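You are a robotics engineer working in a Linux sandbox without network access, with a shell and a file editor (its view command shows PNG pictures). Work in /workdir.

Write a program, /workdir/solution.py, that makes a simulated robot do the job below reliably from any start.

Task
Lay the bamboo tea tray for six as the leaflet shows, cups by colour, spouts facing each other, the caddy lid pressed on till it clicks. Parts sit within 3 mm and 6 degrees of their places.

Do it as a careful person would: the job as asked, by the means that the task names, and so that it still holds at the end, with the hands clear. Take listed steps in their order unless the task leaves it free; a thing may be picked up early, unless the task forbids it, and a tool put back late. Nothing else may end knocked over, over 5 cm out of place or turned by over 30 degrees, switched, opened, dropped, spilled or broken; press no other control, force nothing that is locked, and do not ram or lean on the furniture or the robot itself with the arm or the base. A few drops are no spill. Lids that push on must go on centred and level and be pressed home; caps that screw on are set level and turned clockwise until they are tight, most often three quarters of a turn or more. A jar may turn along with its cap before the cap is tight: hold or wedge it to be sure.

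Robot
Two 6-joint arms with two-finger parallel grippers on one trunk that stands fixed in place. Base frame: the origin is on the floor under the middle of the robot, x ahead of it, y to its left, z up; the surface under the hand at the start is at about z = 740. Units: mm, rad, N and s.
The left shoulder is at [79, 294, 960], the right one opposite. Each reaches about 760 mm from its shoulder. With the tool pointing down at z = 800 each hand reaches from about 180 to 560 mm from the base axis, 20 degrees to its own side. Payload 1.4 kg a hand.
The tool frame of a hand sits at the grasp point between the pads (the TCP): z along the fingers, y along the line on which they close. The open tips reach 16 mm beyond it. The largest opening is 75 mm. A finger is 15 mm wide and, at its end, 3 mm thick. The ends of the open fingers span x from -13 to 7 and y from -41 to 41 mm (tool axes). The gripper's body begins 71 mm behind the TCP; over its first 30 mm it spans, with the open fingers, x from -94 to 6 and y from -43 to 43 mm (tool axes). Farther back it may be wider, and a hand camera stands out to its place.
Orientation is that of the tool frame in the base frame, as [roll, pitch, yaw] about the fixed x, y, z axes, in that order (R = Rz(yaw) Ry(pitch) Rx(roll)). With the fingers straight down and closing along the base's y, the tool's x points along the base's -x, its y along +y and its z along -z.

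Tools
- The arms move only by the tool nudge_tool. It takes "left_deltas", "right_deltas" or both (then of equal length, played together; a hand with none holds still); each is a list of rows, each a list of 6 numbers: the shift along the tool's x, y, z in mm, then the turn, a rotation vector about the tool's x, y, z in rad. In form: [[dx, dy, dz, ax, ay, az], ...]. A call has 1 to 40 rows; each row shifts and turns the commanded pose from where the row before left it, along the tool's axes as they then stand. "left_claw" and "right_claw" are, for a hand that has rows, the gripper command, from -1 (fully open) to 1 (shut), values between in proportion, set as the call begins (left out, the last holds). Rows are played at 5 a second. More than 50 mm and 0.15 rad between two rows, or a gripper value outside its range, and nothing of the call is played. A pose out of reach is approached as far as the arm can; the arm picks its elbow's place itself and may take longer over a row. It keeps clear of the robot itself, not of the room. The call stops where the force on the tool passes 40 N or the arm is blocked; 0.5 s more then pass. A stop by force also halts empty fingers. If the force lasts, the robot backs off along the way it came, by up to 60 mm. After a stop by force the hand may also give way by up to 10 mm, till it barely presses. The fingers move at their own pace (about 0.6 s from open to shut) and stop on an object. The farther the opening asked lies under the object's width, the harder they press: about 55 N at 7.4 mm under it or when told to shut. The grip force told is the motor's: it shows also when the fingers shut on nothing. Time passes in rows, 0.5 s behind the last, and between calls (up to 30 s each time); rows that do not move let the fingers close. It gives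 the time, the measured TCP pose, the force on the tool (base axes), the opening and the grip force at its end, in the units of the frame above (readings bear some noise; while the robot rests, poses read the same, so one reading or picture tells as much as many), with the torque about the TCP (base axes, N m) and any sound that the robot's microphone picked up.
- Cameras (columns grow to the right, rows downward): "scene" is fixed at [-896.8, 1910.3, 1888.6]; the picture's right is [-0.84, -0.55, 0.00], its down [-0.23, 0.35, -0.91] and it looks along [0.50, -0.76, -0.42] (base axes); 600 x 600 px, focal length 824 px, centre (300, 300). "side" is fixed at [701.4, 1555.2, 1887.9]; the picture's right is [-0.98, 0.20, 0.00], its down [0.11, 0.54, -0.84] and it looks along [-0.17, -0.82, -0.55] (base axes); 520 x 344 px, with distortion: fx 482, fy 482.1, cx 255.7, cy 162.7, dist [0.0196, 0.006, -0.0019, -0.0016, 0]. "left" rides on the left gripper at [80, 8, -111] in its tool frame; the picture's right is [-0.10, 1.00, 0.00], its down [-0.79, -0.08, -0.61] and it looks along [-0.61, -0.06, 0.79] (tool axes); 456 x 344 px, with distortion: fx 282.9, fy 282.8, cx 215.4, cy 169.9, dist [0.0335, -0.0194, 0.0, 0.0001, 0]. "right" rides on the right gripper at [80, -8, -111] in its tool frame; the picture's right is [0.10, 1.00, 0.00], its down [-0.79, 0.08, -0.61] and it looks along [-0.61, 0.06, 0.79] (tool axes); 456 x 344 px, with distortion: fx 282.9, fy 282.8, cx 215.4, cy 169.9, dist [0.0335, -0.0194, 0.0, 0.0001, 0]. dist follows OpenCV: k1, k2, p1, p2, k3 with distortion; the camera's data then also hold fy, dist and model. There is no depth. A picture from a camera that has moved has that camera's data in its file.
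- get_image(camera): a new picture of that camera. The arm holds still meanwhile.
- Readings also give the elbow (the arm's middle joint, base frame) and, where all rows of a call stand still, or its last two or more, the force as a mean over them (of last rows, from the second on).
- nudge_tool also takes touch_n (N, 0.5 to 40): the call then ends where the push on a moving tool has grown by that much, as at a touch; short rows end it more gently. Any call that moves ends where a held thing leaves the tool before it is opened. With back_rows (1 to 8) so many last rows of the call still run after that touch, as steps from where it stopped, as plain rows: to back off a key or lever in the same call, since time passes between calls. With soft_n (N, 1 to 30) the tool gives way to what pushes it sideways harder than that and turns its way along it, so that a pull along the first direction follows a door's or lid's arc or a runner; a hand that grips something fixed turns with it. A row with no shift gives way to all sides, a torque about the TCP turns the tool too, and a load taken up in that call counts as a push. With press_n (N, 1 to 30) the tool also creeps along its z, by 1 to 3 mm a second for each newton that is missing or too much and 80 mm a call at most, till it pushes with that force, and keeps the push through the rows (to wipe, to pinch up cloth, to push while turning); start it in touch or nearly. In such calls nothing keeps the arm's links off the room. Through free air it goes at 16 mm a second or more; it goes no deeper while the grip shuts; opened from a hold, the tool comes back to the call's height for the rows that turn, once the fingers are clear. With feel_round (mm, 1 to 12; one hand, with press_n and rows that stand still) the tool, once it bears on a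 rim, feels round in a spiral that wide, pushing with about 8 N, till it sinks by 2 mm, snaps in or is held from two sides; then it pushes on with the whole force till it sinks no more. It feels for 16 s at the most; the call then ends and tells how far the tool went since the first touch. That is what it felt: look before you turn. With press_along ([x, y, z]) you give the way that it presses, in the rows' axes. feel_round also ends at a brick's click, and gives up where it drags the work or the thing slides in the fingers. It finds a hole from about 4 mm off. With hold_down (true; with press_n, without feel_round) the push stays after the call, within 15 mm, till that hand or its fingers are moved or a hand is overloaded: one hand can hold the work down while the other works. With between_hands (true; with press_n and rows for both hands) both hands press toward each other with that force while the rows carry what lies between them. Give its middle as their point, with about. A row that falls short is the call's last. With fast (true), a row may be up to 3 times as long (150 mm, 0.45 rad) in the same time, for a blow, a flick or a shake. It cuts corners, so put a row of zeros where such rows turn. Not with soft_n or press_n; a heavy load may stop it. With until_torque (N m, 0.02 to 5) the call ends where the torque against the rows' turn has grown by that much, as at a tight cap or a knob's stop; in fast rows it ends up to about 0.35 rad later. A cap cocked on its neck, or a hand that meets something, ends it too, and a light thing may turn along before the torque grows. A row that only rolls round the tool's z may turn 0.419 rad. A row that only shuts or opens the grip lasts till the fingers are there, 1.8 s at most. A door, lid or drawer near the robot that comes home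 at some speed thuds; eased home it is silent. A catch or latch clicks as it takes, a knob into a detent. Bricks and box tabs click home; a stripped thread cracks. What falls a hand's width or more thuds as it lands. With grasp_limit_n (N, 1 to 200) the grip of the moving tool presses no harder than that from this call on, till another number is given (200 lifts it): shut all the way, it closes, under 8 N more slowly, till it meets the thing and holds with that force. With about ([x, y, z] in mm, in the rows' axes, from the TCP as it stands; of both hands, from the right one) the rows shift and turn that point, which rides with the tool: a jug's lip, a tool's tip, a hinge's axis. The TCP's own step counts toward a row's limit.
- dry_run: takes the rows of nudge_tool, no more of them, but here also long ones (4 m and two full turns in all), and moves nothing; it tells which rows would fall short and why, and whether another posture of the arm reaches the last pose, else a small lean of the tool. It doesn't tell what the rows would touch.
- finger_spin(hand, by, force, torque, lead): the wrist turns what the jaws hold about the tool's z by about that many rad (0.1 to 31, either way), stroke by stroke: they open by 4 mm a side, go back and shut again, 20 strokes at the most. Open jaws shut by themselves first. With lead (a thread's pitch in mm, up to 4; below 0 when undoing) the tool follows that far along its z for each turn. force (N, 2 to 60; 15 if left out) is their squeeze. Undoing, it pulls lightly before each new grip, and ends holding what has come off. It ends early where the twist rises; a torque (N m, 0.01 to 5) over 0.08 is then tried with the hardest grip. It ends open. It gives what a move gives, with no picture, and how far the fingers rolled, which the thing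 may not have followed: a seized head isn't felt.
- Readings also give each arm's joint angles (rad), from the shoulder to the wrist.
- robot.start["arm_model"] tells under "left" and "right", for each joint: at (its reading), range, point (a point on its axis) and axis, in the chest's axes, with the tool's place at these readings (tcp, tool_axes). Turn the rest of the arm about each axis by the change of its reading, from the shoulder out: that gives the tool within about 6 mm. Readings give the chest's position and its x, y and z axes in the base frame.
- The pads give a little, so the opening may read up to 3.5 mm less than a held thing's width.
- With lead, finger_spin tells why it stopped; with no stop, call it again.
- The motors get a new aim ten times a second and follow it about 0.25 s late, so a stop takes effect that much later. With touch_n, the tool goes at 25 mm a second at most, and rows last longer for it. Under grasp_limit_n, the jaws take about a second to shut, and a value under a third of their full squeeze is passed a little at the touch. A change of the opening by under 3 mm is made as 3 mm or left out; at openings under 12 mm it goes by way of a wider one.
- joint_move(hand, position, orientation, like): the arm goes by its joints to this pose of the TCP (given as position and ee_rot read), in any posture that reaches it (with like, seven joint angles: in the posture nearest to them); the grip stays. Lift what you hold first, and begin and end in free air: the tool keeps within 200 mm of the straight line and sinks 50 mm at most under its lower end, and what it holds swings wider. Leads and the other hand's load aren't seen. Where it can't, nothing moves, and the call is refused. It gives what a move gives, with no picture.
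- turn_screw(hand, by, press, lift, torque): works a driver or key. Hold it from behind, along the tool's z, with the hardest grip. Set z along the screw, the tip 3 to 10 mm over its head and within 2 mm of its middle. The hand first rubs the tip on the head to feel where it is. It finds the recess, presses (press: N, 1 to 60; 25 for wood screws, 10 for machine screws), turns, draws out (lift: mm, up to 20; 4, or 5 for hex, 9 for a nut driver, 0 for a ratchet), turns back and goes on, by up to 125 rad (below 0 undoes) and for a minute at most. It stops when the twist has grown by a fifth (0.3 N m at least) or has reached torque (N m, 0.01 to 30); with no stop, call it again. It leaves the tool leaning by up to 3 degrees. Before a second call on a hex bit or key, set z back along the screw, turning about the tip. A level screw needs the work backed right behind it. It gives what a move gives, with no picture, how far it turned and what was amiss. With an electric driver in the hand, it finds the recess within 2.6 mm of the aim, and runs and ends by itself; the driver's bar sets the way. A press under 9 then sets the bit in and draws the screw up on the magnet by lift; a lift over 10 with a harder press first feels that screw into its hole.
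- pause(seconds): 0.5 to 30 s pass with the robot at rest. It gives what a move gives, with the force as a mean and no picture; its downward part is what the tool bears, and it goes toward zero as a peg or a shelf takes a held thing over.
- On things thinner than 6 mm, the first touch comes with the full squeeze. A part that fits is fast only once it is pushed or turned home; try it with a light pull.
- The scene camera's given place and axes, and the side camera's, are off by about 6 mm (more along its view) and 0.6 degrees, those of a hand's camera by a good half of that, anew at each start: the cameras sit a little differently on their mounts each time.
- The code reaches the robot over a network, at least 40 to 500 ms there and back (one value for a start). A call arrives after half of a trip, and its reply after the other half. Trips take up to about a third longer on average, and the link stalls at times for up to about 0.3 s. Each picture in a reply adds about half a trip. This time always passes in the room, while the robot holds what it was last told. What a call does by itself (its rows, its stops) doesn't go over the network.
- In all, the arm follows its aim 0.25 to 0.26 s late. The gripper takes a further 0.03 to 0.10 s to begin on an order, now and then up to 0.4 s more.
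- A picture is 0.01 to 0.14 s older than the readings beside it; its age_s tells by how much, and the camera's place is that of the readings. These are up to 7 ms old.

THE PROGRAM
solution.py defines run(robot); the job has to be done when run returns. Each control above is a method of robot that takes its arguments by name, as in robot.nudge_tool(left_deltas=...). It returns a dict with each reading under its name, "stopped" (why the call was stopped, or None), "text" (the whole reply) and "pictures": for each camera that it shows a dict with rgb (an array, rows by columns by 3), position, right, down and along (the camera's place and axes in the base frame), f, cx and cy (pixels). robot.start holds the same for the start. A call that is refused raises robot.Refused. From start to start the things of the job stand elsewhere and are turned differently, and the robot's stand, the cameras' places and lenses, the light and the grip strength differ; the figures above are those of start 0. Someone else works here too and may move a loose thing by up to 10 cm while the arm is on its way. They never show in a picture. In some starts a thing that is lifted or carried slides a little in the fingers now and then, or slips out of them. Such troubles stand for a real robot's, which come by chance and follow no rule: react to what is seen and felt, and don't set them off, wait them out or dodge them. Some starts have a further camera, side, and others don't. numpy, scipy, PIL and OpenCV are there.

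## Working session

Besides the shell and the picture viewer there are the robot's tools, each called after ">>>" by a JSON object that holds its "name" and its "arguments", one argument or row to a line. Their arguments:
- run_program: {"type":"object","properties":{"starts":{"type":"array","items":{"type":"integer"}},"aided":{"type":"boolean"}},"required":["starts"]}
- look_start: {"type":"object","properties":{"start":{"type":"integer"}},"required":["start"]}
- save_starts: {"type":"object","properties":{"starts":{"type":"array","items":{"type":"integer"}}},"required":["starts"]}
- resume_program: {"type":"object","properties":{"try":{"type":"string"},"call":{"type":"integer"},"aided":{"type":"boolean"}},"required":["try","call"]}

Start 0 reads:
time_s: 0.0
left_position: [342.7, 197.4, 961.8]
left_ee_rot: [3.136, 0.007, 3.138]
left_wrist_force: [-0.8, -0.7, -0.1]
left_wrist_torque: [-0.01, -0.02, 0.05]
left_width: 74.9
left_finger_force: 0.0
left_joint angles: [0.307, 0.267, 0.0, 1.593, 1.276, 1.578, 0.304]
left_elbow: [145.0, 273.1, 1215.0]
right_position: [259.9, -85.4, 1014.4]
right_ee_rot: [3.14, 0.005, -3.138]
right_wrist_force: [0.4, 0.6, -0.7]
right_wrist_torque: [0.04, 0.01, 0.0]
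right_width: 74.9
right_finger_force: 0.0
right_joint angles: [0.723, 0.208, 0.0, 1.459, 1.471, 1.573, 0.719]
right_elbow: [116.1, -250.9, 1218.0]
chest position: [0.0, -0.0, 960.1]
chest axes: [[1.0, 0.0, 0.0], [0.0, 1.0, 0.0], [0.0, 0.0, 1.0]]
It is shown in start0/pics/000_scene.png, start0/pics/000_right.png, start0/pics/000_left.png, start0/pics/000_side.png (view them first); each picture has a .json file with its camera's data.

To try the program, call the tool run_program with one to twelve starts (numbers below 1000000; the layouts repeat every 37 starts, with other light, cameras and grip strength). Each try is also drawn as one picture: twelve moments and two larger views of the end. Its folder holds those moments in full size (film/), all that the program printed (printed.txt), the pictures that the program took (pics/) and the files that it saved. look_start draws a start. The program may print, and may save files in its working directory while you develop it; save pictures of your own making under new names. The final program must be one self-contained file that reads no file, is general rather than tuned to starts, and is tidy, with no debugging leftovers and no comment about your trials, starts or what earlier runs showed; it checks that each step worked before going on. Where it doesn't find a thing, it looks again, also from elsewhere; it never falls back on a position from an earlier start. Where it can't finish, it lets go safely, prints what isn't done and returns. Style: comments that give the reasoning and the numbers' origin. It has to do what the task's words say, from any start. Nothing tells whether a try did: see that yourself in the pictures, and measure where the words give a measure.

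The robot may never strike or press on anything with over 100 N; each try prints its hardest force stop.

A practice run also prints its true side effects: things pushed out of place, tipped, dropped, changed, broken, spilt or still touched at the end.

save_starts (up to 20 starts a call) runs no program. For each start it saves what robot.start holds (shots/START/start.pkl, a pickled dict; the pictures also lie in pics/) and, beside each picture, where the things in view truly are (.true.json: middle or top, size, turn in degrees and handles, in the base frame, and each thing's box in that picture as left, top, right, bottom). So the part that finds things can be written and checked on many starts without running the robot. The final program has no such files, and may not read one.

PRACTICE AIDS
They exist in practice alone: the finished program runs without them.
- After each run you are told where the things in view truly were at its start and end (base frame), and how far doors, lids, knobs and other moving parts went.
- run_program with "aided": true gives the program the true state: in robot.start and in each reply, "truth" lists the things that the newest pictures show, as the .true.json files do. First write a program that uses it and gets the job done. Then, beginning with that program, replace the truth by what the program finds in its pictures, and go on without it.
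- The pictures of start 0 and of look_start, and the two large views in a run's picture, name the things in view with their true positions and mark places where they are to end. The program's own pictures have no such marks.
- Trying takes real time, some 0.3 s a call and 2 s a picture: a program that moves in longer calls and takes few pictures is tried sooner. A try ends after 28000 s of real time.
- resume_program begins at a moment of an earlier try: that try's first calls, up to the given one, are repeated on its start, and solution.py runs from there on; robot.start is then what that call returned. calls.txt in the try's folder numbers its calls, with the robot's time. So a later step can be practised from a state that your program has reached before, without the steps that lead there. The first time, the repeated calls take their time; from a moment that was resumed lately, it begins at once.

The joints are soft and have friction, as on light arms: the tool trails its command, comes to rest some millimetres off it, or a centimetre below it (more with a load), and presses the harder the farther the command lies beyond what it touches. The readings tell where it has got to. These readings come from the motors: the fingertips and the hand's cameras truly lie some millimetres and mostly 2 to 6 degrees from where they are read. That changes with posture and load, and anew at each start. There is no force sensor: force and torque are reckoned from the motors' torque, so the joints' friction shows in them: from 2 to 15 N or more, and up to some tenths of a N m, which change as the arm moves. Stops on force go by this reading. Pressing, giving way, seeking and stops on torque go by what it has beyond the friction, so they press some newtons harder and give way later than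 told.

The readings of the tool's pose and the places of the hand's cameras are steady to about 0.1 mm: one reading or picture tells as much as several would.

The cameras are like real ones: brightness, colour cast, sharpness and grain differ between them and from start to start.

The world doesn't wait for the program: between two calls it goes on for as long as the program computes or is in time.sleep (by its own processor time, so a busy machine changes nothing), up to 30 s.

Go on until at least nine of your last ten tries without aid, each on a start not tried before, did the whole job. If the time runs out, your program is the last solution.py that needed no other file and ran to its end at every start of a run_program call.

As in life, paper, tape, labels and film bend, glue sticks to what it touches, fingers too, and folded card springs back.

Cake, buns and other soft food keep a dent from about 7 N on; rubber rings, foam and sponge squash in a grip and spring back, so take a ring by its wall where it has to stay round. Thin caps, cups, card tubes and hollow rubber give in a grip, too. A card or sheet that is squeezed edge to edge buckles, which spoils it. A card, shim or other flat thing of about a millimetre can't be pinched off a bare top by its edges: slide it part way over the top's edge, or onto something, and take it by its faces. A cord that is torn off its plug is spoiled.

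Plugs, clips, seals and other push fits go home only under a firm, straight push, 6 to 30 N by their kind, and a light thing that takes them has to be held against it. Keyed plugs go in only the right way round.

```bash
cd /workdir; ls -laR . | head -50; cat start0/pics/*.json | head -200; nproc; free -g; python3 -V
```

```text
.:
total 16
drwxr-xr-x  4 agent agent 4096 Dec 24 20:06 .
drwxr-xr-x 22 root  root  4096 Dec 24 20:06 ..
drwxr-xr-x  2 agent agent 4096 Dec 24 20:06 pics
drwxr-xr-x  3 agent agent 4096 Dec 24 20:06 start0

./pics:
total 8
drwxr-xr-x 2 agent agent 4096 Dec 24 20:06 .
drwxr-xr-x 4 agent agent 4096 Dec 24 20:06 ..

./start0:
total 12
drwxr-xr-x 3 agent agent 4096 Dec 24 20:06 .
drwxr-xr-x 4 agent agent 4096 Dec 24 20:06 ..
drwxr-xr-x 2 agent agent 4096 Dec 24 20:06 pics

./start0/pics:
total 1264
drwxr-xr-x 2 agent agent   4096 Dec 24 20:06 .
drwxr-xr-x 3 agent agent   4096 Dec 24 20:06 ..
-rw-r--r-- 1 agent agent    271 Jan  1  1970 000_left.json
-rw-r--r-- 1 agent agent 234416 Jan  1  1970 000_left.png
-rw-r--r-- 1 agent agent    271 Jan  1  1970 000_right.json
-rw-r--r-- 1 agent agent 210535 Jan  1  1970 000_right.png
-rw-r--r-- 1 agent agent    198 Jan  1  1970 000_scene.json
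-rw-r--r-- 1 agent agent 547313 Jan  1  1970 000_scene.png
-rw-r--r-- 1 agent agent    270 Jan  1  1970 000_side.json
-rw-r--r-- 1 agent agent 267682 Jan  1  1970 000_side.png
{"position": [261.3, 205.1, 1072.8], "right": [0.0999, 0.995, 0.0047], "down": [0.7834, -0.0816, 0.6161], "along": [0.6134, -0.0579, -0.7876], "f": 282.9, "cx": 215.4, "cy": 169.9, "fy": 282.8, "dist": [0.0335, -0.0194, 0.0, 0.0001, 0], "model": "radial", "age_s": 0.017}{"position": [178.0, -93.4, 1124.1], "right": [-0.1033, 0.9946, 0.0005], "down": [0.7845, 0.0812, 0.6149], "along": [0.6115, 0.0639, -0.7887], "f": 282.9, "cx": 215.4, "cy": 169.9, "fy": 282.8, "dist": [0.0335, -0.0194, 0.0, 0.0001, 0], "model": "radial", "age_s": 0.035}{"position": [-896.8, 1910.3, 1888.6], "right": [-0.8364, -0.5481, 0.0], "down": [-0.2309, 0.3523, -0.907], "along": [0.4971, -0.7586, -0.4212], "f": 824.2, "cx": 300.0, "cy": 300.0, "age_s": 0.047}{"position": [701.4, 1555.2, 1887.9], "right": [-0.98, 0.199, 0.0], "down": [0.1091, 0.537, -0.8365], "along": [-0.1665, -0.8197, -0.548], "f": 482.0, "cx": 255.7, "cy": 162.7, "fy": 482.1, "dist": [0.0196, 0.006, -0.0019, -0.0016, 0], "model": "radial", "age_s": 0.039}2
               total        used        free      shared  buff/cache   available
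Mem:               3           0           3           0           0           3
Swap:              0           0           0
Python 3.13.15
```

View /workdir/start0/pics/000_scene.png

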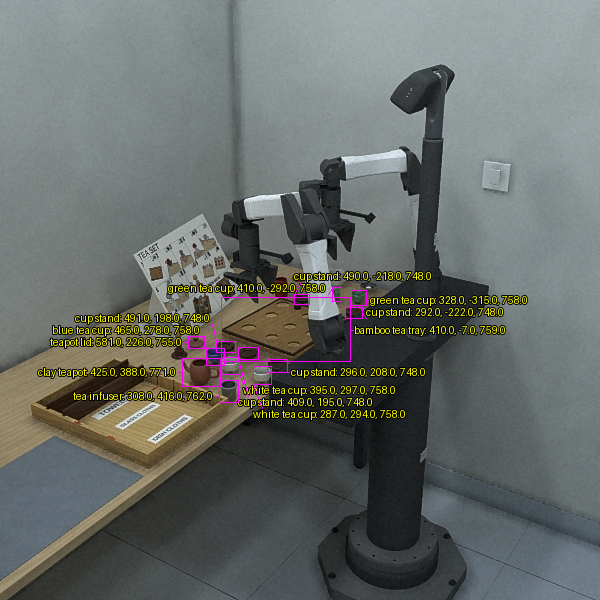

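View /workdir/start0/pics/000_right.png

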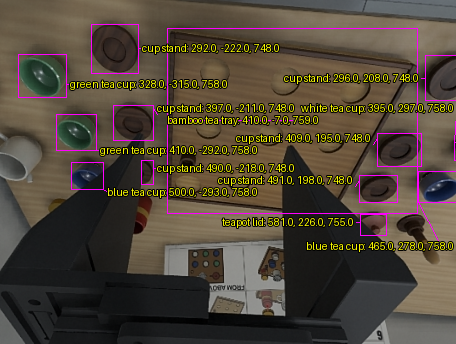

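View /workdir/start0/pics/000_left.png

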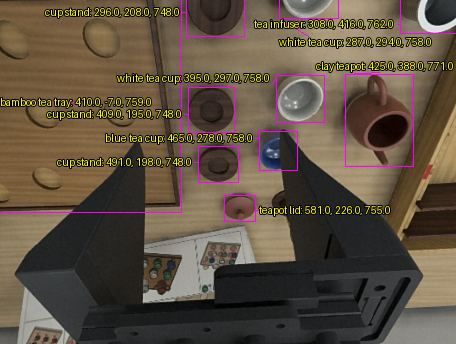

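View /workdir/start0/pics/000_side.png

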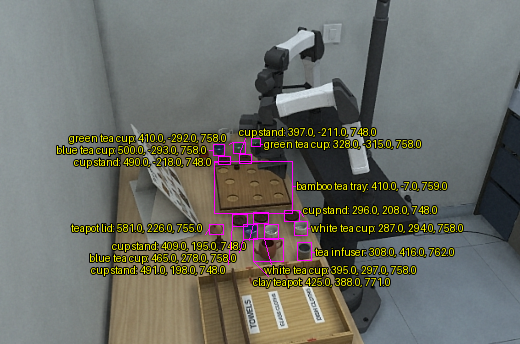

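>>> {"name": "save_starts", "arguments": {
  "starts": [0,1,2,3,4,5,6,7,8,9,10,11]
}}

```text
shots/0: start.pkl, pics/000_scene.true.json, pics/000_right.true.json, pics/000_left.true.json, pics/000_side.true.json
shots/1: start.pkl, pics/000_scene.true.json, pics/000_right.true.json, pics/000_left.true.json, pics/000_side.true.json
shots/2: start.pkl, pics/000_scene.true.json, pics/000_right.true.json, pics/000_left.true.json, pics/000_side.true.json
shots/3: start.pkl, pics/000_scene.true.json, pics/000_right.true.json, pics/000_left.true.json, pics/000_side.true.json
shots/4: start.pkl, pics/000_scene.true.json, pics/000_right.true.json, pics/000_left.true.json, pics/000_side.true.json
shots/5: start.pkl, pics/000_scene.true.json, pics/000_right.true.json, pics/000_left.true.json, pics/000_side.true.json
shots/6: start.pkl, pics/000_scene.true.json, pics/000_right.true.json, pics/000_left.true.json, pics/000_side.true.json
shots/7: start.pkl, pics/000_scene.true.json, pics/000_right.true.json, pics/000_left.true.json, pics/000_side.true.json
shots/8: start.pkl, pics/000_scene.true.json, pics/000_right.true.json, pics/000_left.true.json, pics/000_side.true.json
shots/9: start.pkl, pics/000_scene.true.json, pics/000_right.true.json, pics/000_left.true.json, pics/000_side.true.json
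shots/10: start.pkl, pics/000_scene.true.json, pics/000_right.true.json, pics/000_left.true.json, pics/000_side.true.json
shots/11: start.pkl, pics/000_scene.true.json, pics/000_right.true.json, pics/000_left.true.json, pics/000_side.true.json
```

>>> {"name": "look_start", "arguments": {
  "start": 1
}}

```text
time_s: 0.0
left_position: [260.3, 78.8, 1005.0]
left_ee_rot: [-3.124, 0.0, 3.138]
left_wrist_force: [-0.1, -0.5, -0.4]
left_wrist_torque: [-0.01, 0.01, 0.01]
left_width: 75.0
left_finger_force: 0.2
left_joint angles: [0.73, 0.215, 0.0, 1.489, 1.426, 1.559, 0.726]
left_elbow: [116.9, 248.8, 1217.8]
right_position: [301.4, -143.2, 1002.2]
right_ee_rot: [3.131, 0.002, -3.138]
right_wrist_force: [-0.1, 0.2, 0.5]
right_wrist_torque: [-0.02, 0.02, 0.0]
right_width: 75.0
right_finger_force: 0.1
right_joint angles: [0.499, 0.202, 0.0, 1.513, 1.419, 1.562, 0.496]
right_elbow: [124.1, -265.1, 1219.0]
chest position: [-0.1, 0.0, 959.9]
chest axes: [[1.0, 0.0004, 0.0], [-0.0004, 1.0, 0.0], [0.0, 0.0, 1.0]]
pictures: runs/002_start1/pics/000_scene.png, runs/002_start1/pics/000_right.png, runs/002_start1/pics/000_left.png, runs/002_start1/pics/000_side.png
```

```bash
cd /workdir; ls shots/0/pics; for f in shots/0/pics/*.true.json; do echo $f; cat $f; echo; done; python3 -c "
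import pickle
d=pickle.load(open('shots/0/start.pkl','rb'))
for k,v in d.items():
    if k=='pictures':
        for c,p in v.items(): print(c,{a:(b if a!='rgb' else b.shape) for a,b in p.items()})
    else: print(k,repr(v))
"
```

```text
000_left.json
000_left.png
000_left.true.json
000_right.json
000_right.png
000_right.true.json
000_scene.json
000_scene.png
000_scene.true.json
000_side.json
000_side.png
000_side.true.json
shots/0/pics/000_left.true.json
{"time_s": 0.0, "things": [{"name": "bamboo tea tray", "centre": [410.0, -7.0, 759.0], "size": [300.0, 276.0, 38.0], "yaw": -93.0, "tilt": 0, "foot_top_z": [740.0, 778.0], "box": [-28, -12, 181, 212]}, {"name": "cup stand", "centre": [296.0, 208.0, 748.0], "size": [56.0, 56.0, 17.0], "yaw": 172.0, "tilt": 0, "foot_top_z": [740.0, 757.0], "box": [186, -15, 244, 36]}, {"name": "green tea cup", "centre": [410.0, -292.0, 758.0], "size": [50.0, 50.0, 36.0], "yaw": 169.0, "tilt": 0, "foot_top_z": [740.0, 776.0]}, {"name": "cup stand", "centre": [292.0, -222.0, 748.0], "size": [56.0, 56.0, 17.0], "yaw": -31.0, "tilt": 0, "foot_top_z": [740.0, 757.0]}, {"name": "white tea cup", "centre": [395.0, 297.0, 758.0], "size": [50.0, 50.0, 36.0], "yaw": -95.0, "tilt": 0, "foot_top_z": [740.0, 776.0], "box": [276, 75, 324, 122]}, {"name": "cup stand", "centre": [409.0, 195.0, 748.0], "size": [56.0, 56.0, 17.0], "yaw": -91.0, "tilt": 0, "foot_top_z": [740.0, 757.0], "box": [188, 87, 234, 132]}, {"name": "blue tea cup", "centre": [500.0, -293.0, 758.0], "size": [50.0, 50.0, 36.0], "yaw": -90.0, "tilt": 0, "foot_top_z": [740.0, 776.0]}, {"name": "cup stand", "centre": [397.0, -211.0, 748.0], "size": [56.0, 56.0, 17.0], "yaw": -91.0, "tilt": 0, "foot_top_z": [740.0, 757.0]}, {"name": "blue tea cup", "centre": [465.0, 278.0, 758.0], "size":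 [50.0, 50.0, 36.0], "yaw": -85.0, "tilt": 0, "foot_top_z": [740.0, 776.0], "box": [259, 131, 297, 170]}, {"name": "cup stand", "centre": [491.0, 198.0, 748.0], "size": [56.0, 56.0, 17.0], "yaw": -86.0, "tilt": 0, "foot_top_z": [740.0, 757.0], "box": [198, 146, 238, 182]}, {"name": "green tea cup", "centre": [328.0, -315.0, 758.0], "size": [50.0, 50.0, 36.0], "yaw": 147.0, "tilt": 0, "foot_top_z": [740.0, 776.0]}, {"name": "cup stand", "centre": [490.0, -218.0, 748.0], "size": [56.0, 56.0, 17.0], "yaw": -94.0, "tilt": 0, "foot_top_z": [740.0, 757.0]}, {"name": "white tea cup", "centre": [287.0, 294.0, 758.0], "size": [50.0, 50.0, 36.0], "yaw": -109.0, "tilt": 0, "foot_top_z": [740.0, 776.0], "box": [279, -15, 338, 18]}, {"name": "clay teapot", "centre": [425.0, 388.0, 771.0], "size": [113.0, 60.0, 62.0], "yaw": 16.0, "tilt": 0, "foot_top_z": [740.0, 802.0], "box": [345, 74, 413, 166]}, {"name": "tea infuser", "centre": [308.0, 416.0, 762.0], "size": [49.0, 49.0, 44.0], "yaw": -95.0, "tilt": 0, "foot_top_z": [740.0, 784.0], "box": [400, -15, 459, 33]}, {"name": "teapot lid", "centre": [581.0, 226.0, 755.0], "size": [50.0, 50.0, 31.0], "yaw": -87.0, "tilt": 0, "foot_top_z": [740.0, 771.0], "box": [224, 195, 255, 221]}]}
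shots/0/pics/000_right.true.json
{"time_s": 0.0, "things": [{"name": "bamboo tea tray", "centre": [410.0, -7.0, 759.0], "size": [300.0, 276.0, 38.0], "yaw": -93.0, "tilt": 0, "foot_top_z": [740.0, 778.0], "box": [167, 28, 417, 213]}, {"name": "cup stand", "centre": [296.0, 208.0, 748.0], "size": [56.0, 56.0, 17.0], "yaw": 172.0, "tilt": 0, "foot_top_z": [740.0, 757.0], "box": [425, 55, 459, 100]}, {"name": "green tea cup", "centre": [410.0, -292.0, 758.0], "size": [50.0, 50.0, 36.0], "yaw": 169.0, "tilt": 0, "foot_top_z": [740.0, 776.0], "box": [56, 114, 96, 150]}, {"name": "cup stand", "centre": [292.0, -222.0, 748.0], "size": [56.0, 56.0, 17.0], "yaw": -31.0, "tilt": 0, "foot_top_z": [740.0, 757.0], "box": [91, 24, 138, 73]}, {"name": "white tea cup", "centre": [395.0, 297.0, 758.0], "size": [50.0, 50.0, 36.0], "yaw": -95.0, "tilt": 0, "foot_top_z": [740.0, 776.0], "box": [454, 142, 459, 160]}, {"name": "cup stand", "centre": [409.0, 195.0, 748.0], "size": [56.0, 56.0, 17.0], "yaw": -91.0, "tilt": 0, "foot_top_z": [740.0, 757.0], "box": [377, 133, 421, 166]}, {"name": "blue tea cup", "centre": [500.0, -293.0, 758.0], "size": [50.0, 50.0, 36.0], "yaw": -90.0, "tilt": 0, "foot_top_z": [740.0, 776.0], "box": [71, 162, 103, 189]}, {"name": "cup stand", "centre": [397.0, -211.0, 748.0], "size": [56.0, 56.0, 17.0], "yaw": -91.0, "tilt": 0, "foot_top_z": [740.0, 757.0], "box": [113, 105, 153, 140]}, {"name": "blue tea cup", "centre": [465.0, 278.0, 758.0], "size": [50.0, 50.0, 36.0], "yaw": -85.0, "tilt": 0, "foot_top_z": [740.0, 776.0], "box": [418, 171, 459, 202]}, {"name": "cup stand", "centre": [491.0, 198.0, 748.0], "size": [56.0, 56.0, 17.0], "yaw": -86.0, "tilt": 0, "foot_top_z": [740.0, 757.0], "box": [359, 175, 397, 202]}, {"name": "green tea cup", "centre": [328.0,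 -315.0, 758.0], "size": [50.0, 50.0, 36.0], "yaw": 147.0, "tilt": 0, "foot_top_z": [740.0, 776.0], "box": [18, 54, 66, 97]}, {"name": "cup stand", "centre": [490.0, -218.0, 748.0], "size": [56.0, 56.0, 17.0], "yaw": -94.0, "tilt": 0, "foot_top_z": [740.0, 757.0], "box": [141, 160, 153, 184]}, {"name": "white tea cup", "centre": [287.0, 294.0, 758.0], "size": [50.0, 50.0, 36.0], "yaw": -109.0, "tilt": 0, "foot_top_z": [740.0, 776.0]}, {"name": "clay teapot", "centre": [425.0, 388.0, 771.0], "size": [113.0, 60.0, 62.0], "yaw": 16.0, "tilt": 0, "foot_top_z": [740.0, 802.0]}, {"name": "tea infuser", "centre": [308.0, 416.0, 762.0], "size": [49.0, 49.0, 44.0], "yaw": -95.0, "tilt": 0, "foot_top_z": [740.0, 784.0]}, {"name": "teapot lid", "centre": [581.0, 226.0, 755.0], "size": [50.0, 50.0, 31.0], "yaw": -87.0, "tilt": 0, "foot_top_z": [740.0, 771.0], "box": [360, 214, 386, 235]}]}
shots/0/pics/000_scene.true.json
{"time_s": 0.0, "things": [{"name": "bamboo tea tray", "centre": [410.0, -7.0, 759.0], "size": [300.0, 276.0, 38.0], "yaw": -93.0, "tilt": 0, "foot_top_z": [740.0, 778.0], "box": [221, 297, 350, 361]}, {"name": "cup stand", "centre": [296.0, 208.0, 748.0], "size": [56.0, 56.0, 17.0], "yaw": 172.0, "tilt": 0, "foot_top_z": [740.0, 757.0], "box": [267, 359, 287, 372]}, {"name": "green tea cup", "centre": [410.0, -292.0, 758.0], "size": [50.0, 50.0, 36.0], "yaw": 169.0, "tilt": 0, "foot_top_z": [740.0, 776.0], "box": [332, 287, 341, 301]}, {"name": "cup stand", "centre": [292.0, -222.0, 748.0], "size": [56.0, 56.0, 17.0], "yaw": -31.0, "tilt": 0, "foot_top_z": [740.0, 757.0], "box": [345, 307, 362, 318]}, {"name": "white tea cup", "centre": [395.0, 297.0, 758.0], "size": [50.0, 50.0, 36.0], "yaw": -95.0, "tilt": 0, "foot_top_z": [740.0, 776.0], "box": [221, 357, 239,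 374]}, {"name": "cup stand", "centre": [409.0, 195.0, 748.0], "size": [56.0, 56.0, 17.0], "yaw": -91.0, "tilt": 0, "foot_top_z": [740.0, 757.0], "box": [238, 347, 258, 359]}, {"name": "blue tea cup", "centre": [500.0, -293.0, 758.0], "size": [50.0, 50.0, 36.0], "yaw": -90.0, "tilt": 0, "foot_top_z": [740.0, 776.0]}, {"name": "cup stand", "centre": [397.0, -211.0, 748.0], "size": [56.0, 56.0, 17.0], "yaw": -91.0, "tilt": 0, "foot_top_z": [740.0, 757.0]}, {"name": "blue tea cup", "centre": [465.0, 278.0, 758.0], "size": [50.0, 50.0, 36.0], "yaw": -85.0, "tilt": 0, "foot_top_z": [740.0, 776.0], "box": [206, 348, 224, 365]}, {"name": "cup stand", "centre": [491.0, 198.0, 748.0], "size": [56.0, 56.0, 17.0], "yaw": -86.0, "tilt": 0, "foot_top_z": [740.0, 757.0], "box": [216, 341, 235, 352]}, {"name": "green tea cup", "centre": [328.0, -315.0, 758.0], "size": [50.0, 50.0, 36.0], "yaw": 147.0, "tilt": 0, "foot_top_z": [740.0, 776.0], "box": [351, 290, 366, 305]}, {"name": "cup stand", "centre": [490.0, -218.0, 748.0], "size": [56.0, 56.0, 17.0], "yaw": -94.0, "tilt": 0, "foot_top_z": [740.0, 757.0], "box": [294, 294, 309, 304]}, {"name": "white tea cup", "centre": [287.0, 294.0, 758.0], "size": [50.0, 50.0, 36.0], "yaw": -109.0, "tilt": 0, "foot_top_z": [740.0, 776.0], "box": [253, 366, 271, 384]}, {"name": "clay teapot", "centre": [425.0, 388.0, 771.0], "size": [113.0, 60.0, 62.0], "yaw": 16.0, "tilt": 0, "foot_top_z": [740.0, 802.0], "box": [182, 358, 220, 386]}, {"name": "tea infuser", "centre": [308.0, 416.0, 762.0], "size": [49.0, 49.0, 44.0], "yaw": -95.0, "tilt": 0, "foot_top_z": [740.0, 784.0], "box": [219, 380, 238, 402]}, {"name": "teapot lid", "centre": [581.0, 226.0, 755.0], "size": [50.0, 50.0, 31.0], "yaw": -87.0, "tilt": 0, "foot_top_z": [740.0, 771.0], "box": [188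, 336, 204, 348]}]}
shots/0/pics/000_side.true.json
{"time_s": 0.0, "things": [{"name": "bamboo tea tray", "centre": [410.0, -7.0, 759.0], "size": [300.0, 276.0, 38.0], "yaw": -93.0, "tilt": 0, "foot_top_z": [740.0, 778.0], "box": [214, 161, 292, 213]}, {"name": "cup stand", "centre": [296.0, 208.0, 748.0], "size": [56.0, 56.0, 17.0], "yaw": 172.0, "tilt": 0, "foot_top_z": [740.0, 757.0], "box": [284, 210, 299, 221]}, {"name": "green tea cup", "centre": [410.0, -292.0, 758.0], "size": [50.0, 50.0, 36.0], "yaw": 169.0, "tilt": 0, "foot_top_z": [740.0, 776.0], "box": [233, 142, 245, 153]}, {"name": "cup stand", "centre": [292.0, -222.0, 748.0], "size": [56.0, 56.0, 17.0], "yaw": -31.0, "tilt": 0, "foot_top_z": [740.0, 757.0]}, {"name": "white tea cup", "centre": [395.0, 297.0, 758.0], "size": [50.0, 50.0, 36.0], "yaw": -95.0, "tilt": 0, "foot_top_z": [740.0, 776.0], "box": [264, 224, 278, 239]}, {"name": "cup stand", "centre": [409.0, 195.0, 748.0], "size": [56.0, 56.0, 17.0], "yaw": -91.0, "tilt": 0, "foot_top_z": [740.0, 757.0], "box": [253, 212, 268, 223]}, {"name": "blue tea cup", "centre": [500.0, -293.0, 758.0], "size": [50.0, 50.0, 36.0], "yaw": -90.0, "tilt": 0, "foot_top_z": [740.0, 776.0], "box": [213, 144, 224, 155]}, {"name": "cup stand", "centre": [397.0, -211.0, 748.0], "size": [56.0, 56.0, 17.0], "yaw": -91.0, "tilt": 0, "foot_top_z": [740.0, 757.0], "box": [239, 154, 251, 163]}, {"name": "blue tea cup", "centre": [465.0, 278.0, 758.0], "size": [50.0, 50.0, 36.0], "yaw": -85.0, "tilt": 0, "foot_top_z": [740.0, 776.0], "box": [243, 224, 257, 239]}, {"name": "cup stand", "centre": [491.0, 198.0, 748.0], "size": [56.0, 56.0, 17.0], "yaw": -86.0, "tilt": 0, "foot_top_z": [740.0, 757.0], "box": [232, 214, 247, 226]}, {"name": "green tea cup", "centre": [328.0, -315.0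, 758.0], "size": [50.0, 50.0, 36.0], "yaw": 147.0, "tilt": 0, "foot_top_z": [740.0, 776.0], "box": [251, 138, 260, 146]}, {"name": "cup stand", "centre": [490.0, -218.0, 748.0], "size": [56.0, 56.0, 17.0], "yaw": -94.0, "tilt": 0, "foot_top_z": [740.0, 757.0], "box": [218, 156, 230, 164]}, {"name": "white tea cup", "centre": [287.0, 294.0, 758.0], "size": [50.0, 50.0, 36.0], "yaw": -109.0, "tilt": 0, "foot_top_z": [740.0, 776.0], "box": [294, 221, 307, 235]}, {"name": "clay teapot", "centre": [425.0, 388.0, 771.0], "size": [113.0, 60.0, 62.0], "yaw": 16.0, "tilt": 0, "foot_top_z": [740.0, 802.0], "box": [253, 238, 283, 261]}, {"name": "tea infuser", "centre": [308.0, 416.0, 762.0], "size": [49.0, 49.0, 44.0], "yaw": -95.0, "tilt": 0, "foot_top_z": [740.0, 784.0], "box": [297, 242, 311, 260]}, {"name": "teapot lid", "centre": [581.0, 226.0, 755.0], "size": [50.0, 50.0, 31.0], "yaw": -87.0, "tilt": 0, "foot_top_z": [740.0, 771.0], "box": [209, 224, 223, 234]}]}
stopped None
text 'time_s: 0.0\nleft_position: [342.7, 197.4, 961.8]\nleft_ee_rot: [3.136, 0.007, 3.138]\nleft_wrist_force: [-0.8, -0.7, -0.1]\nleft_wrist_torque: [-0.01, -0.02, 0.05]\nleft_width: 74.9\nleft_finger_force: 0.0\nleft_joint angles: [0.307, 0.267, 0.0, 1.593, 1.276, 1.578, 0.304]\nleft_elbow: [145.0, 273.1, 1215.0]\nright_position: [259.9, -85.4, 1014.4]\nright_ee_rot: [3.14, 0.005, -3.138]\nright_wrist_force: [0.4, 0.6, -0.7]\nright_wrist_torque: [0.04, 0.01, 0.0]\nright_width: 74.9\nright_finger_force: 0.0\nright_joint angles: [0.723, 0.208, 0.0, 1.459, 1.471, 1.573, 0.719]\nright_elbow: [116.1, -250.9, 1218.0]\nchest position: [0.0, -0.0, 960.1]\nchest axes: [[1.0, 0.0, 0.0], [0.0, 1.0, 0.0], [0.0, 0.0, 1.0]]'
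time_s 0.0
left_position [342.7, 197.4, 961.8]
left_ee_rot [3.136, 0.007, 3.138]
left_wrist_force [-0.8, -0.7, -0.1]
left_wrist_torque [-0.01, -0.02, 0.05]
left_width 74.9
left_finger_force 0.0
left_joint angles [0.307, 0.267, 0.0, 1.593, 1.276, 1.578, 0.304]
left_elbow [145.0, 273.1, 1215.0]
right_position [259.9, -85.4, 1014.4]
right_ee_rot [3.14, 0.005, -3.138]
right_wrist_force [0.4, 0.6, -0.7]
right_wrist_torque [0.04, 0.01, 0.0]
right_width 74.9
right_finger_force 0.0
right_joint angles [0.723, 0.208, 0.0, 1.459, 1.471, 1.573, 0.719]
right_elbow [116.1, -250.9, 1218.0]
chest position [0.0, -0.0, 960.1]
chest axes [[1.0, 0.0, 0.0], [0.0, 1.0, 0.0], [0.0, 0.0, 1.0]]
scene {'position': array([-896.8, 1910.3, 1888.6]), 'right': array([-0.8364, -0.5481,  0.    ]), 'down': array([-0.2309,  0.3523, -0.907 ]), 'along': array([ 0.4971, -0.7586, -0.4212]), 'f': 824.2, 'cx': 300.0, 'cy': 300.0, 'age_s': 0.047, 'rgb': (600, 600, 3)}
right {'position': array([ 178. ,  -93.4, 1124.1]), 'right': array([-1.033e-01,  9.946e-01,  5.000e-04]), 'down': array([0.7845, 0.0812, 0.6149]), 'along': array([ 0.6115,  0.0639, -0.7887]), 'f': 282.9, 'cx': 215.4, 'cy': 169.9, 'fy': 282.8, 'dist': array([ 0.0335, -0.0194,  0.    ,  0.0001,  0.    ]), 'model': 'radial', 'age_s': 0.035, 'rgb': (344, 456, 3)}
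left {'position': array([ 261.3,  205.1, 1072.8]), 'right': array([0.0999, 0.995 , 0.0047]), 'down': array([ 0.7834, -0.0816,  0.6161]), 'along': array([ 0.6134, -0.0579, -0.7876]), 'f': 282.9, 'cx': 215.4, 'cy': 169.9, 'fy': 282.8, 'dist': array([ 0.0335, -0.0194,  0.    ,  0.0001,  0.    ]), 'model': 'radial', 'age_s': 0.017, 'rgb': (344, 456, 3)}
side {'position': array([ 701.4, 1555.2, 1887.9]), 'right': array([-0.98 ,  0.199,  0.   ]), 'down': array([ 0.1091,  0.537 , -0.8365]), 'along': array([-0.1665, -0.8197, -0.548 ]), 'f': 482.0, 'cx': 255.7, 'cy': 162.7, 'fy': 482.1, 'dist': array([ 0.0196,  0.006 , -0.0019, -0.0016,  0.    ]), 'model': 'radial', 'age_s': 0.039, 'rgb': (344, 520, 3)}
arm_model {'left': {'at': [0.30753, 0.26669, 0.0, 1.59366, 1.27653, 1.5769, 0.30351], 'range': [[-2.58309, 3.01942], [-1.53589, 2.05949], [0.0, 0.0], [0.03491, 3.05433], [-1.53589, 1.53589], [0.03491, 3.10669], [-2.05949, 2.05949]], 'point': [[60.0, 300.0, -40.9], [79.1, 293.9, 0.0], [79.1, 293.9, 0.0], [145.3, 272.9, 254.7], [385.5, 196.6, 242.2], [423.4, 184.6, 168.4], [386.0, 196.7, 132.9]], 'axis': [[0.0, 0.0, -1.0], [0.3027, 0.9531, 0.0], [0.0, 0.0, 0.0], [0.3027, 0.9531, 0.0], [0.3027, 0.9531, 0.0], [0.9531, -0.3027, 0.0048], [-0.0064, -0.0044, 1.0]], 'slides': [False, False, False, False, False, False, False], 'tcp': [342.9, 197.4, 1.7], 'tool_axes': [[-1.0, 0.004, -0.0064], [0.004, 1.0, 0.0045], [0.0064, 0.0044, -1.0]]}, 'right': {'at': [0.72326, 0.20717, 0.0, 1.45822, 1.47201, 1.57289, 0.71908], 'range': [[-2.58309, 3.01942], [-1.53589, 2.05949], [0.0, 0.0], [0.03491, 3.05433], [-1.53589, 1.53589], [0.03491, 3.10669], [-2.05949, 2.05949]], 'point': [[60.0, -300.0, -40.9], [75.0, -286.7, 0.0], [75.0, -286.7, 0.0], [115.7, -250.8, 258.4], [302.8, -85.6, 294.9], [332.6, -59.3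, 221.1], [303.2, -85.4, 185.6]], 'axis': [[0.0, 0.0, 1.0], [-0.6618, 0.7497, 0.0], [0.0, 0.0, 0.0], [-0.6618, 0.7497, 0.0], [-0.6618, 0.7497, 0.0], [-0.7497, -0.6618, -0.004], [0.0044, 0.0011, -1.0]], 'slides': [False, False, False, False, False, False, False], 'tcp': [259.8, -85.4, 54.4], 'tool_axes': [[-1.0, -0.0042, -0.0044], [-0.0042, 1.0, 0.001], [0.0044, 0.0011, -1.0]]}}
```

View /workdir/runs/002_start1/pics/000_scene.png

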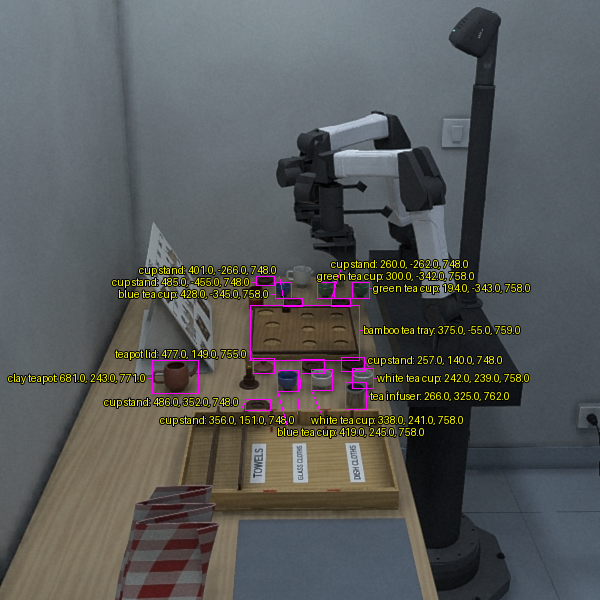

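```bash
cd /workdir; mkdir -p v; cat > mont.py <<'E'
import pickle,sys,cv2,numpy as np
def load(s): return pickle.load(open(f'shots/{s}/start.pkl','rb'))
if __name__=='__main__':
    for cam in ['left','right']:
        ims=[load(s)['pictures'][cam]['rgb'] for s in range(12)]
        m=np.vstack([np.hstack(ims[i*4:i*4+4]) for i in range(3)])
        cv2.imwrite(f'v/m_{cam}.png',m[:,:,::-1])
    ims=[load(s)['pictures']['scene']['rgb'] for s in range(12)]
    print([i.shape for i in ims])
    m=np.vstack([np.hstack([cv2.resize(a,(600,600)) for a in ims[i*3:i*3+3]]) for i in range(2)])
    cv2.imwrite(f'v/m_scene.png',m[:,:,::-1])
    for s in range(12):
        d=load(s)
        print(s,{c:(p['rgb'].shape,p['f'],p['cx'],p['cy']) for c,p in d['pictures'].items()}, d['left_position'], d['right_position'])
E
python3 mont.py
```

```text
[(600, 600, 3), (600, 600, 3), (600, 600, 3), (600, 600, 3), (600, 600, 3), (600, 600, 3), (600, 600, 3), (600, 600, 3), (600, 600, 3), (600, 600, 3), (600, 600, 3), (600, 600, 3)]
0 {'scene': ((600, 600, 3), 824.2, 300.0, 300.0), 'right': ((344, 456, 3), 282.9, 215.4, 169.9), 'left': ((344, 456, 3), 282.9, 215.4, 169.9), 'side': ((344, 520, 3), 482.0, 255.7, 162.7)} [342.7, 197.4, 961.8] [259.9, -85.4, 1014.4]
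1 {'scene': ((600, 600, 3), 824.2, 300.0, 300.0), 'right': ((344, 456, 3), 282.9, 215.4, 169.9), 'left': ((344, 456, 3), 282.9, 215.4, 169.9), 'side': ((344, 520, 3), 482.0, 255.7, 162.7)} [260.3, 78.8, 1005.0] [301.4, -143.2, 1002.2]
2 {'scene': ((600, 600, 3), 824.2, 300.0, 300.0), 'right': ((344, 456, 3), 282.9, 215.4, 169.9), 'left': ((344, 456, 3), 282.9, 215.4, 169.9), 'side': ((344, 520, 3), 482.0, 255.7, 162.7)} [249.5, 482.0, 1006.7] [306.5, -136.1, 1007.3]
3 {'scene': ((600, 600, 3), 824.2, 300.0, 300.0), 'right': ((344, 456, 3), 282.9, 215.4, 169.9), 'left': ((344, 456, 3), 282.9, 215.4, 169.9), 'side': ((344, 520, 3), 482.0, 255.7, 162.7)} [340.2, 200.7, 962.1] [315.3, -106.4, 962.1]
4 {'scene': ((600, 600, 3), 824.2, 300.0, 300.0), 'right': ((344, 456, 3), 282.9, 215.4, 169.9), 'left': ((344, 456, 3), 282.9, 215.4, 169.9), 'side': ((344, 520, 3), 460.5, 255.7, 162.7)} [294.8, 151.6, 1005.3] [266.1, -56.2, 963.5]
5 {'scene': ((600, 600, 3), 824.2, 300.0, 300.0), 'right': ((344, 456, 3), 282.9, 215.4, 169.9), 'left': ((344, 456, 3), 282.9, 215.4, 169.9), 'side': ((344, 520, 3), 482.0, 255.7, 162.7)} [269.6, 54.3, 962.3] [328.6, -271.1, 1020.9]
6 {'scene': ((600, 600, 3), 292.2, 300.0, 300.0), 'right': ((344, 456, 3), 282.9, 215.4, 169.9), 'left': ((344, 456, 3), 282.9, 215.4, 169.9), 'side': ((344, 520, 3), 482.0, 255.7, 162.7)} [285.7, 422.8, 960.3] [293.2, -158.2, 984.9]
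7 {'scene': ((600, 600, 3), 824.2, 300.0, 300.0), 'right': ((344, 456, 3), 282.9, 215.4, 169.9), 'left': ((344, 456, 3), 282.9, 215.4, 169.9), 'side': ((344, 520, 3), 482.0, 255.7, 162.7)} [305.0, 132.5, 962.0] [305.0, -134.3, 962.2]
8 {'scene': ((600, 600, 3), 824.2, 300.0, 300.0), 'right': ((344, 456, 3), 282.9, 215.4, 169.9), 'left': ((344, 456, 3), 282.9, 215.4, 169.9), 'side': ((344, 520, 3), 482.0, 255.7, 162.7)} [266.3, 66.9, 962.8] [314.2, -239.3, 961.9]
9 {'scene': ((600, 600, 3), 731.9, 300.0, 300.0), 'right': ((344, 456, 3), 282.9, 215.4, 169.9), 'left': ((344, 456, 3), 282.9, 215.4, 169.9), 'side': ((344, 520, 3), 482.0, 255.7, 162.7)} [299.0, 148.2, 998.6] [262.5, -71.8, 1016.2]
10 {'scene': ((600, 600, 3), 285.5, 300.0, 300.0), 'right': ((344, 456, 3), 282.9, 215.4, 169.9), 'left': ((344, 456, 3), 282.9, 215.4, 169.9), 'side': ((344, 520, 3), 397.0, 255.7, 162.7)} [304.8, 133.3, 962.2] [261.1, -79.2, 1002.7]
11 {'scene': ((600, 600, 3), 824.2, 300.0, 300.0), 'right': ((344, 456, 3), 282.9, 215.4, 169.9), 'left': ((344, 456, 3), 282.9, 215.4, 169.9), 'side': ((344, 520, 3), 482.0, 255.7, 162.7)} [353.9, 174.9, 962.3] [310.9, -120.6, 962.4]
```

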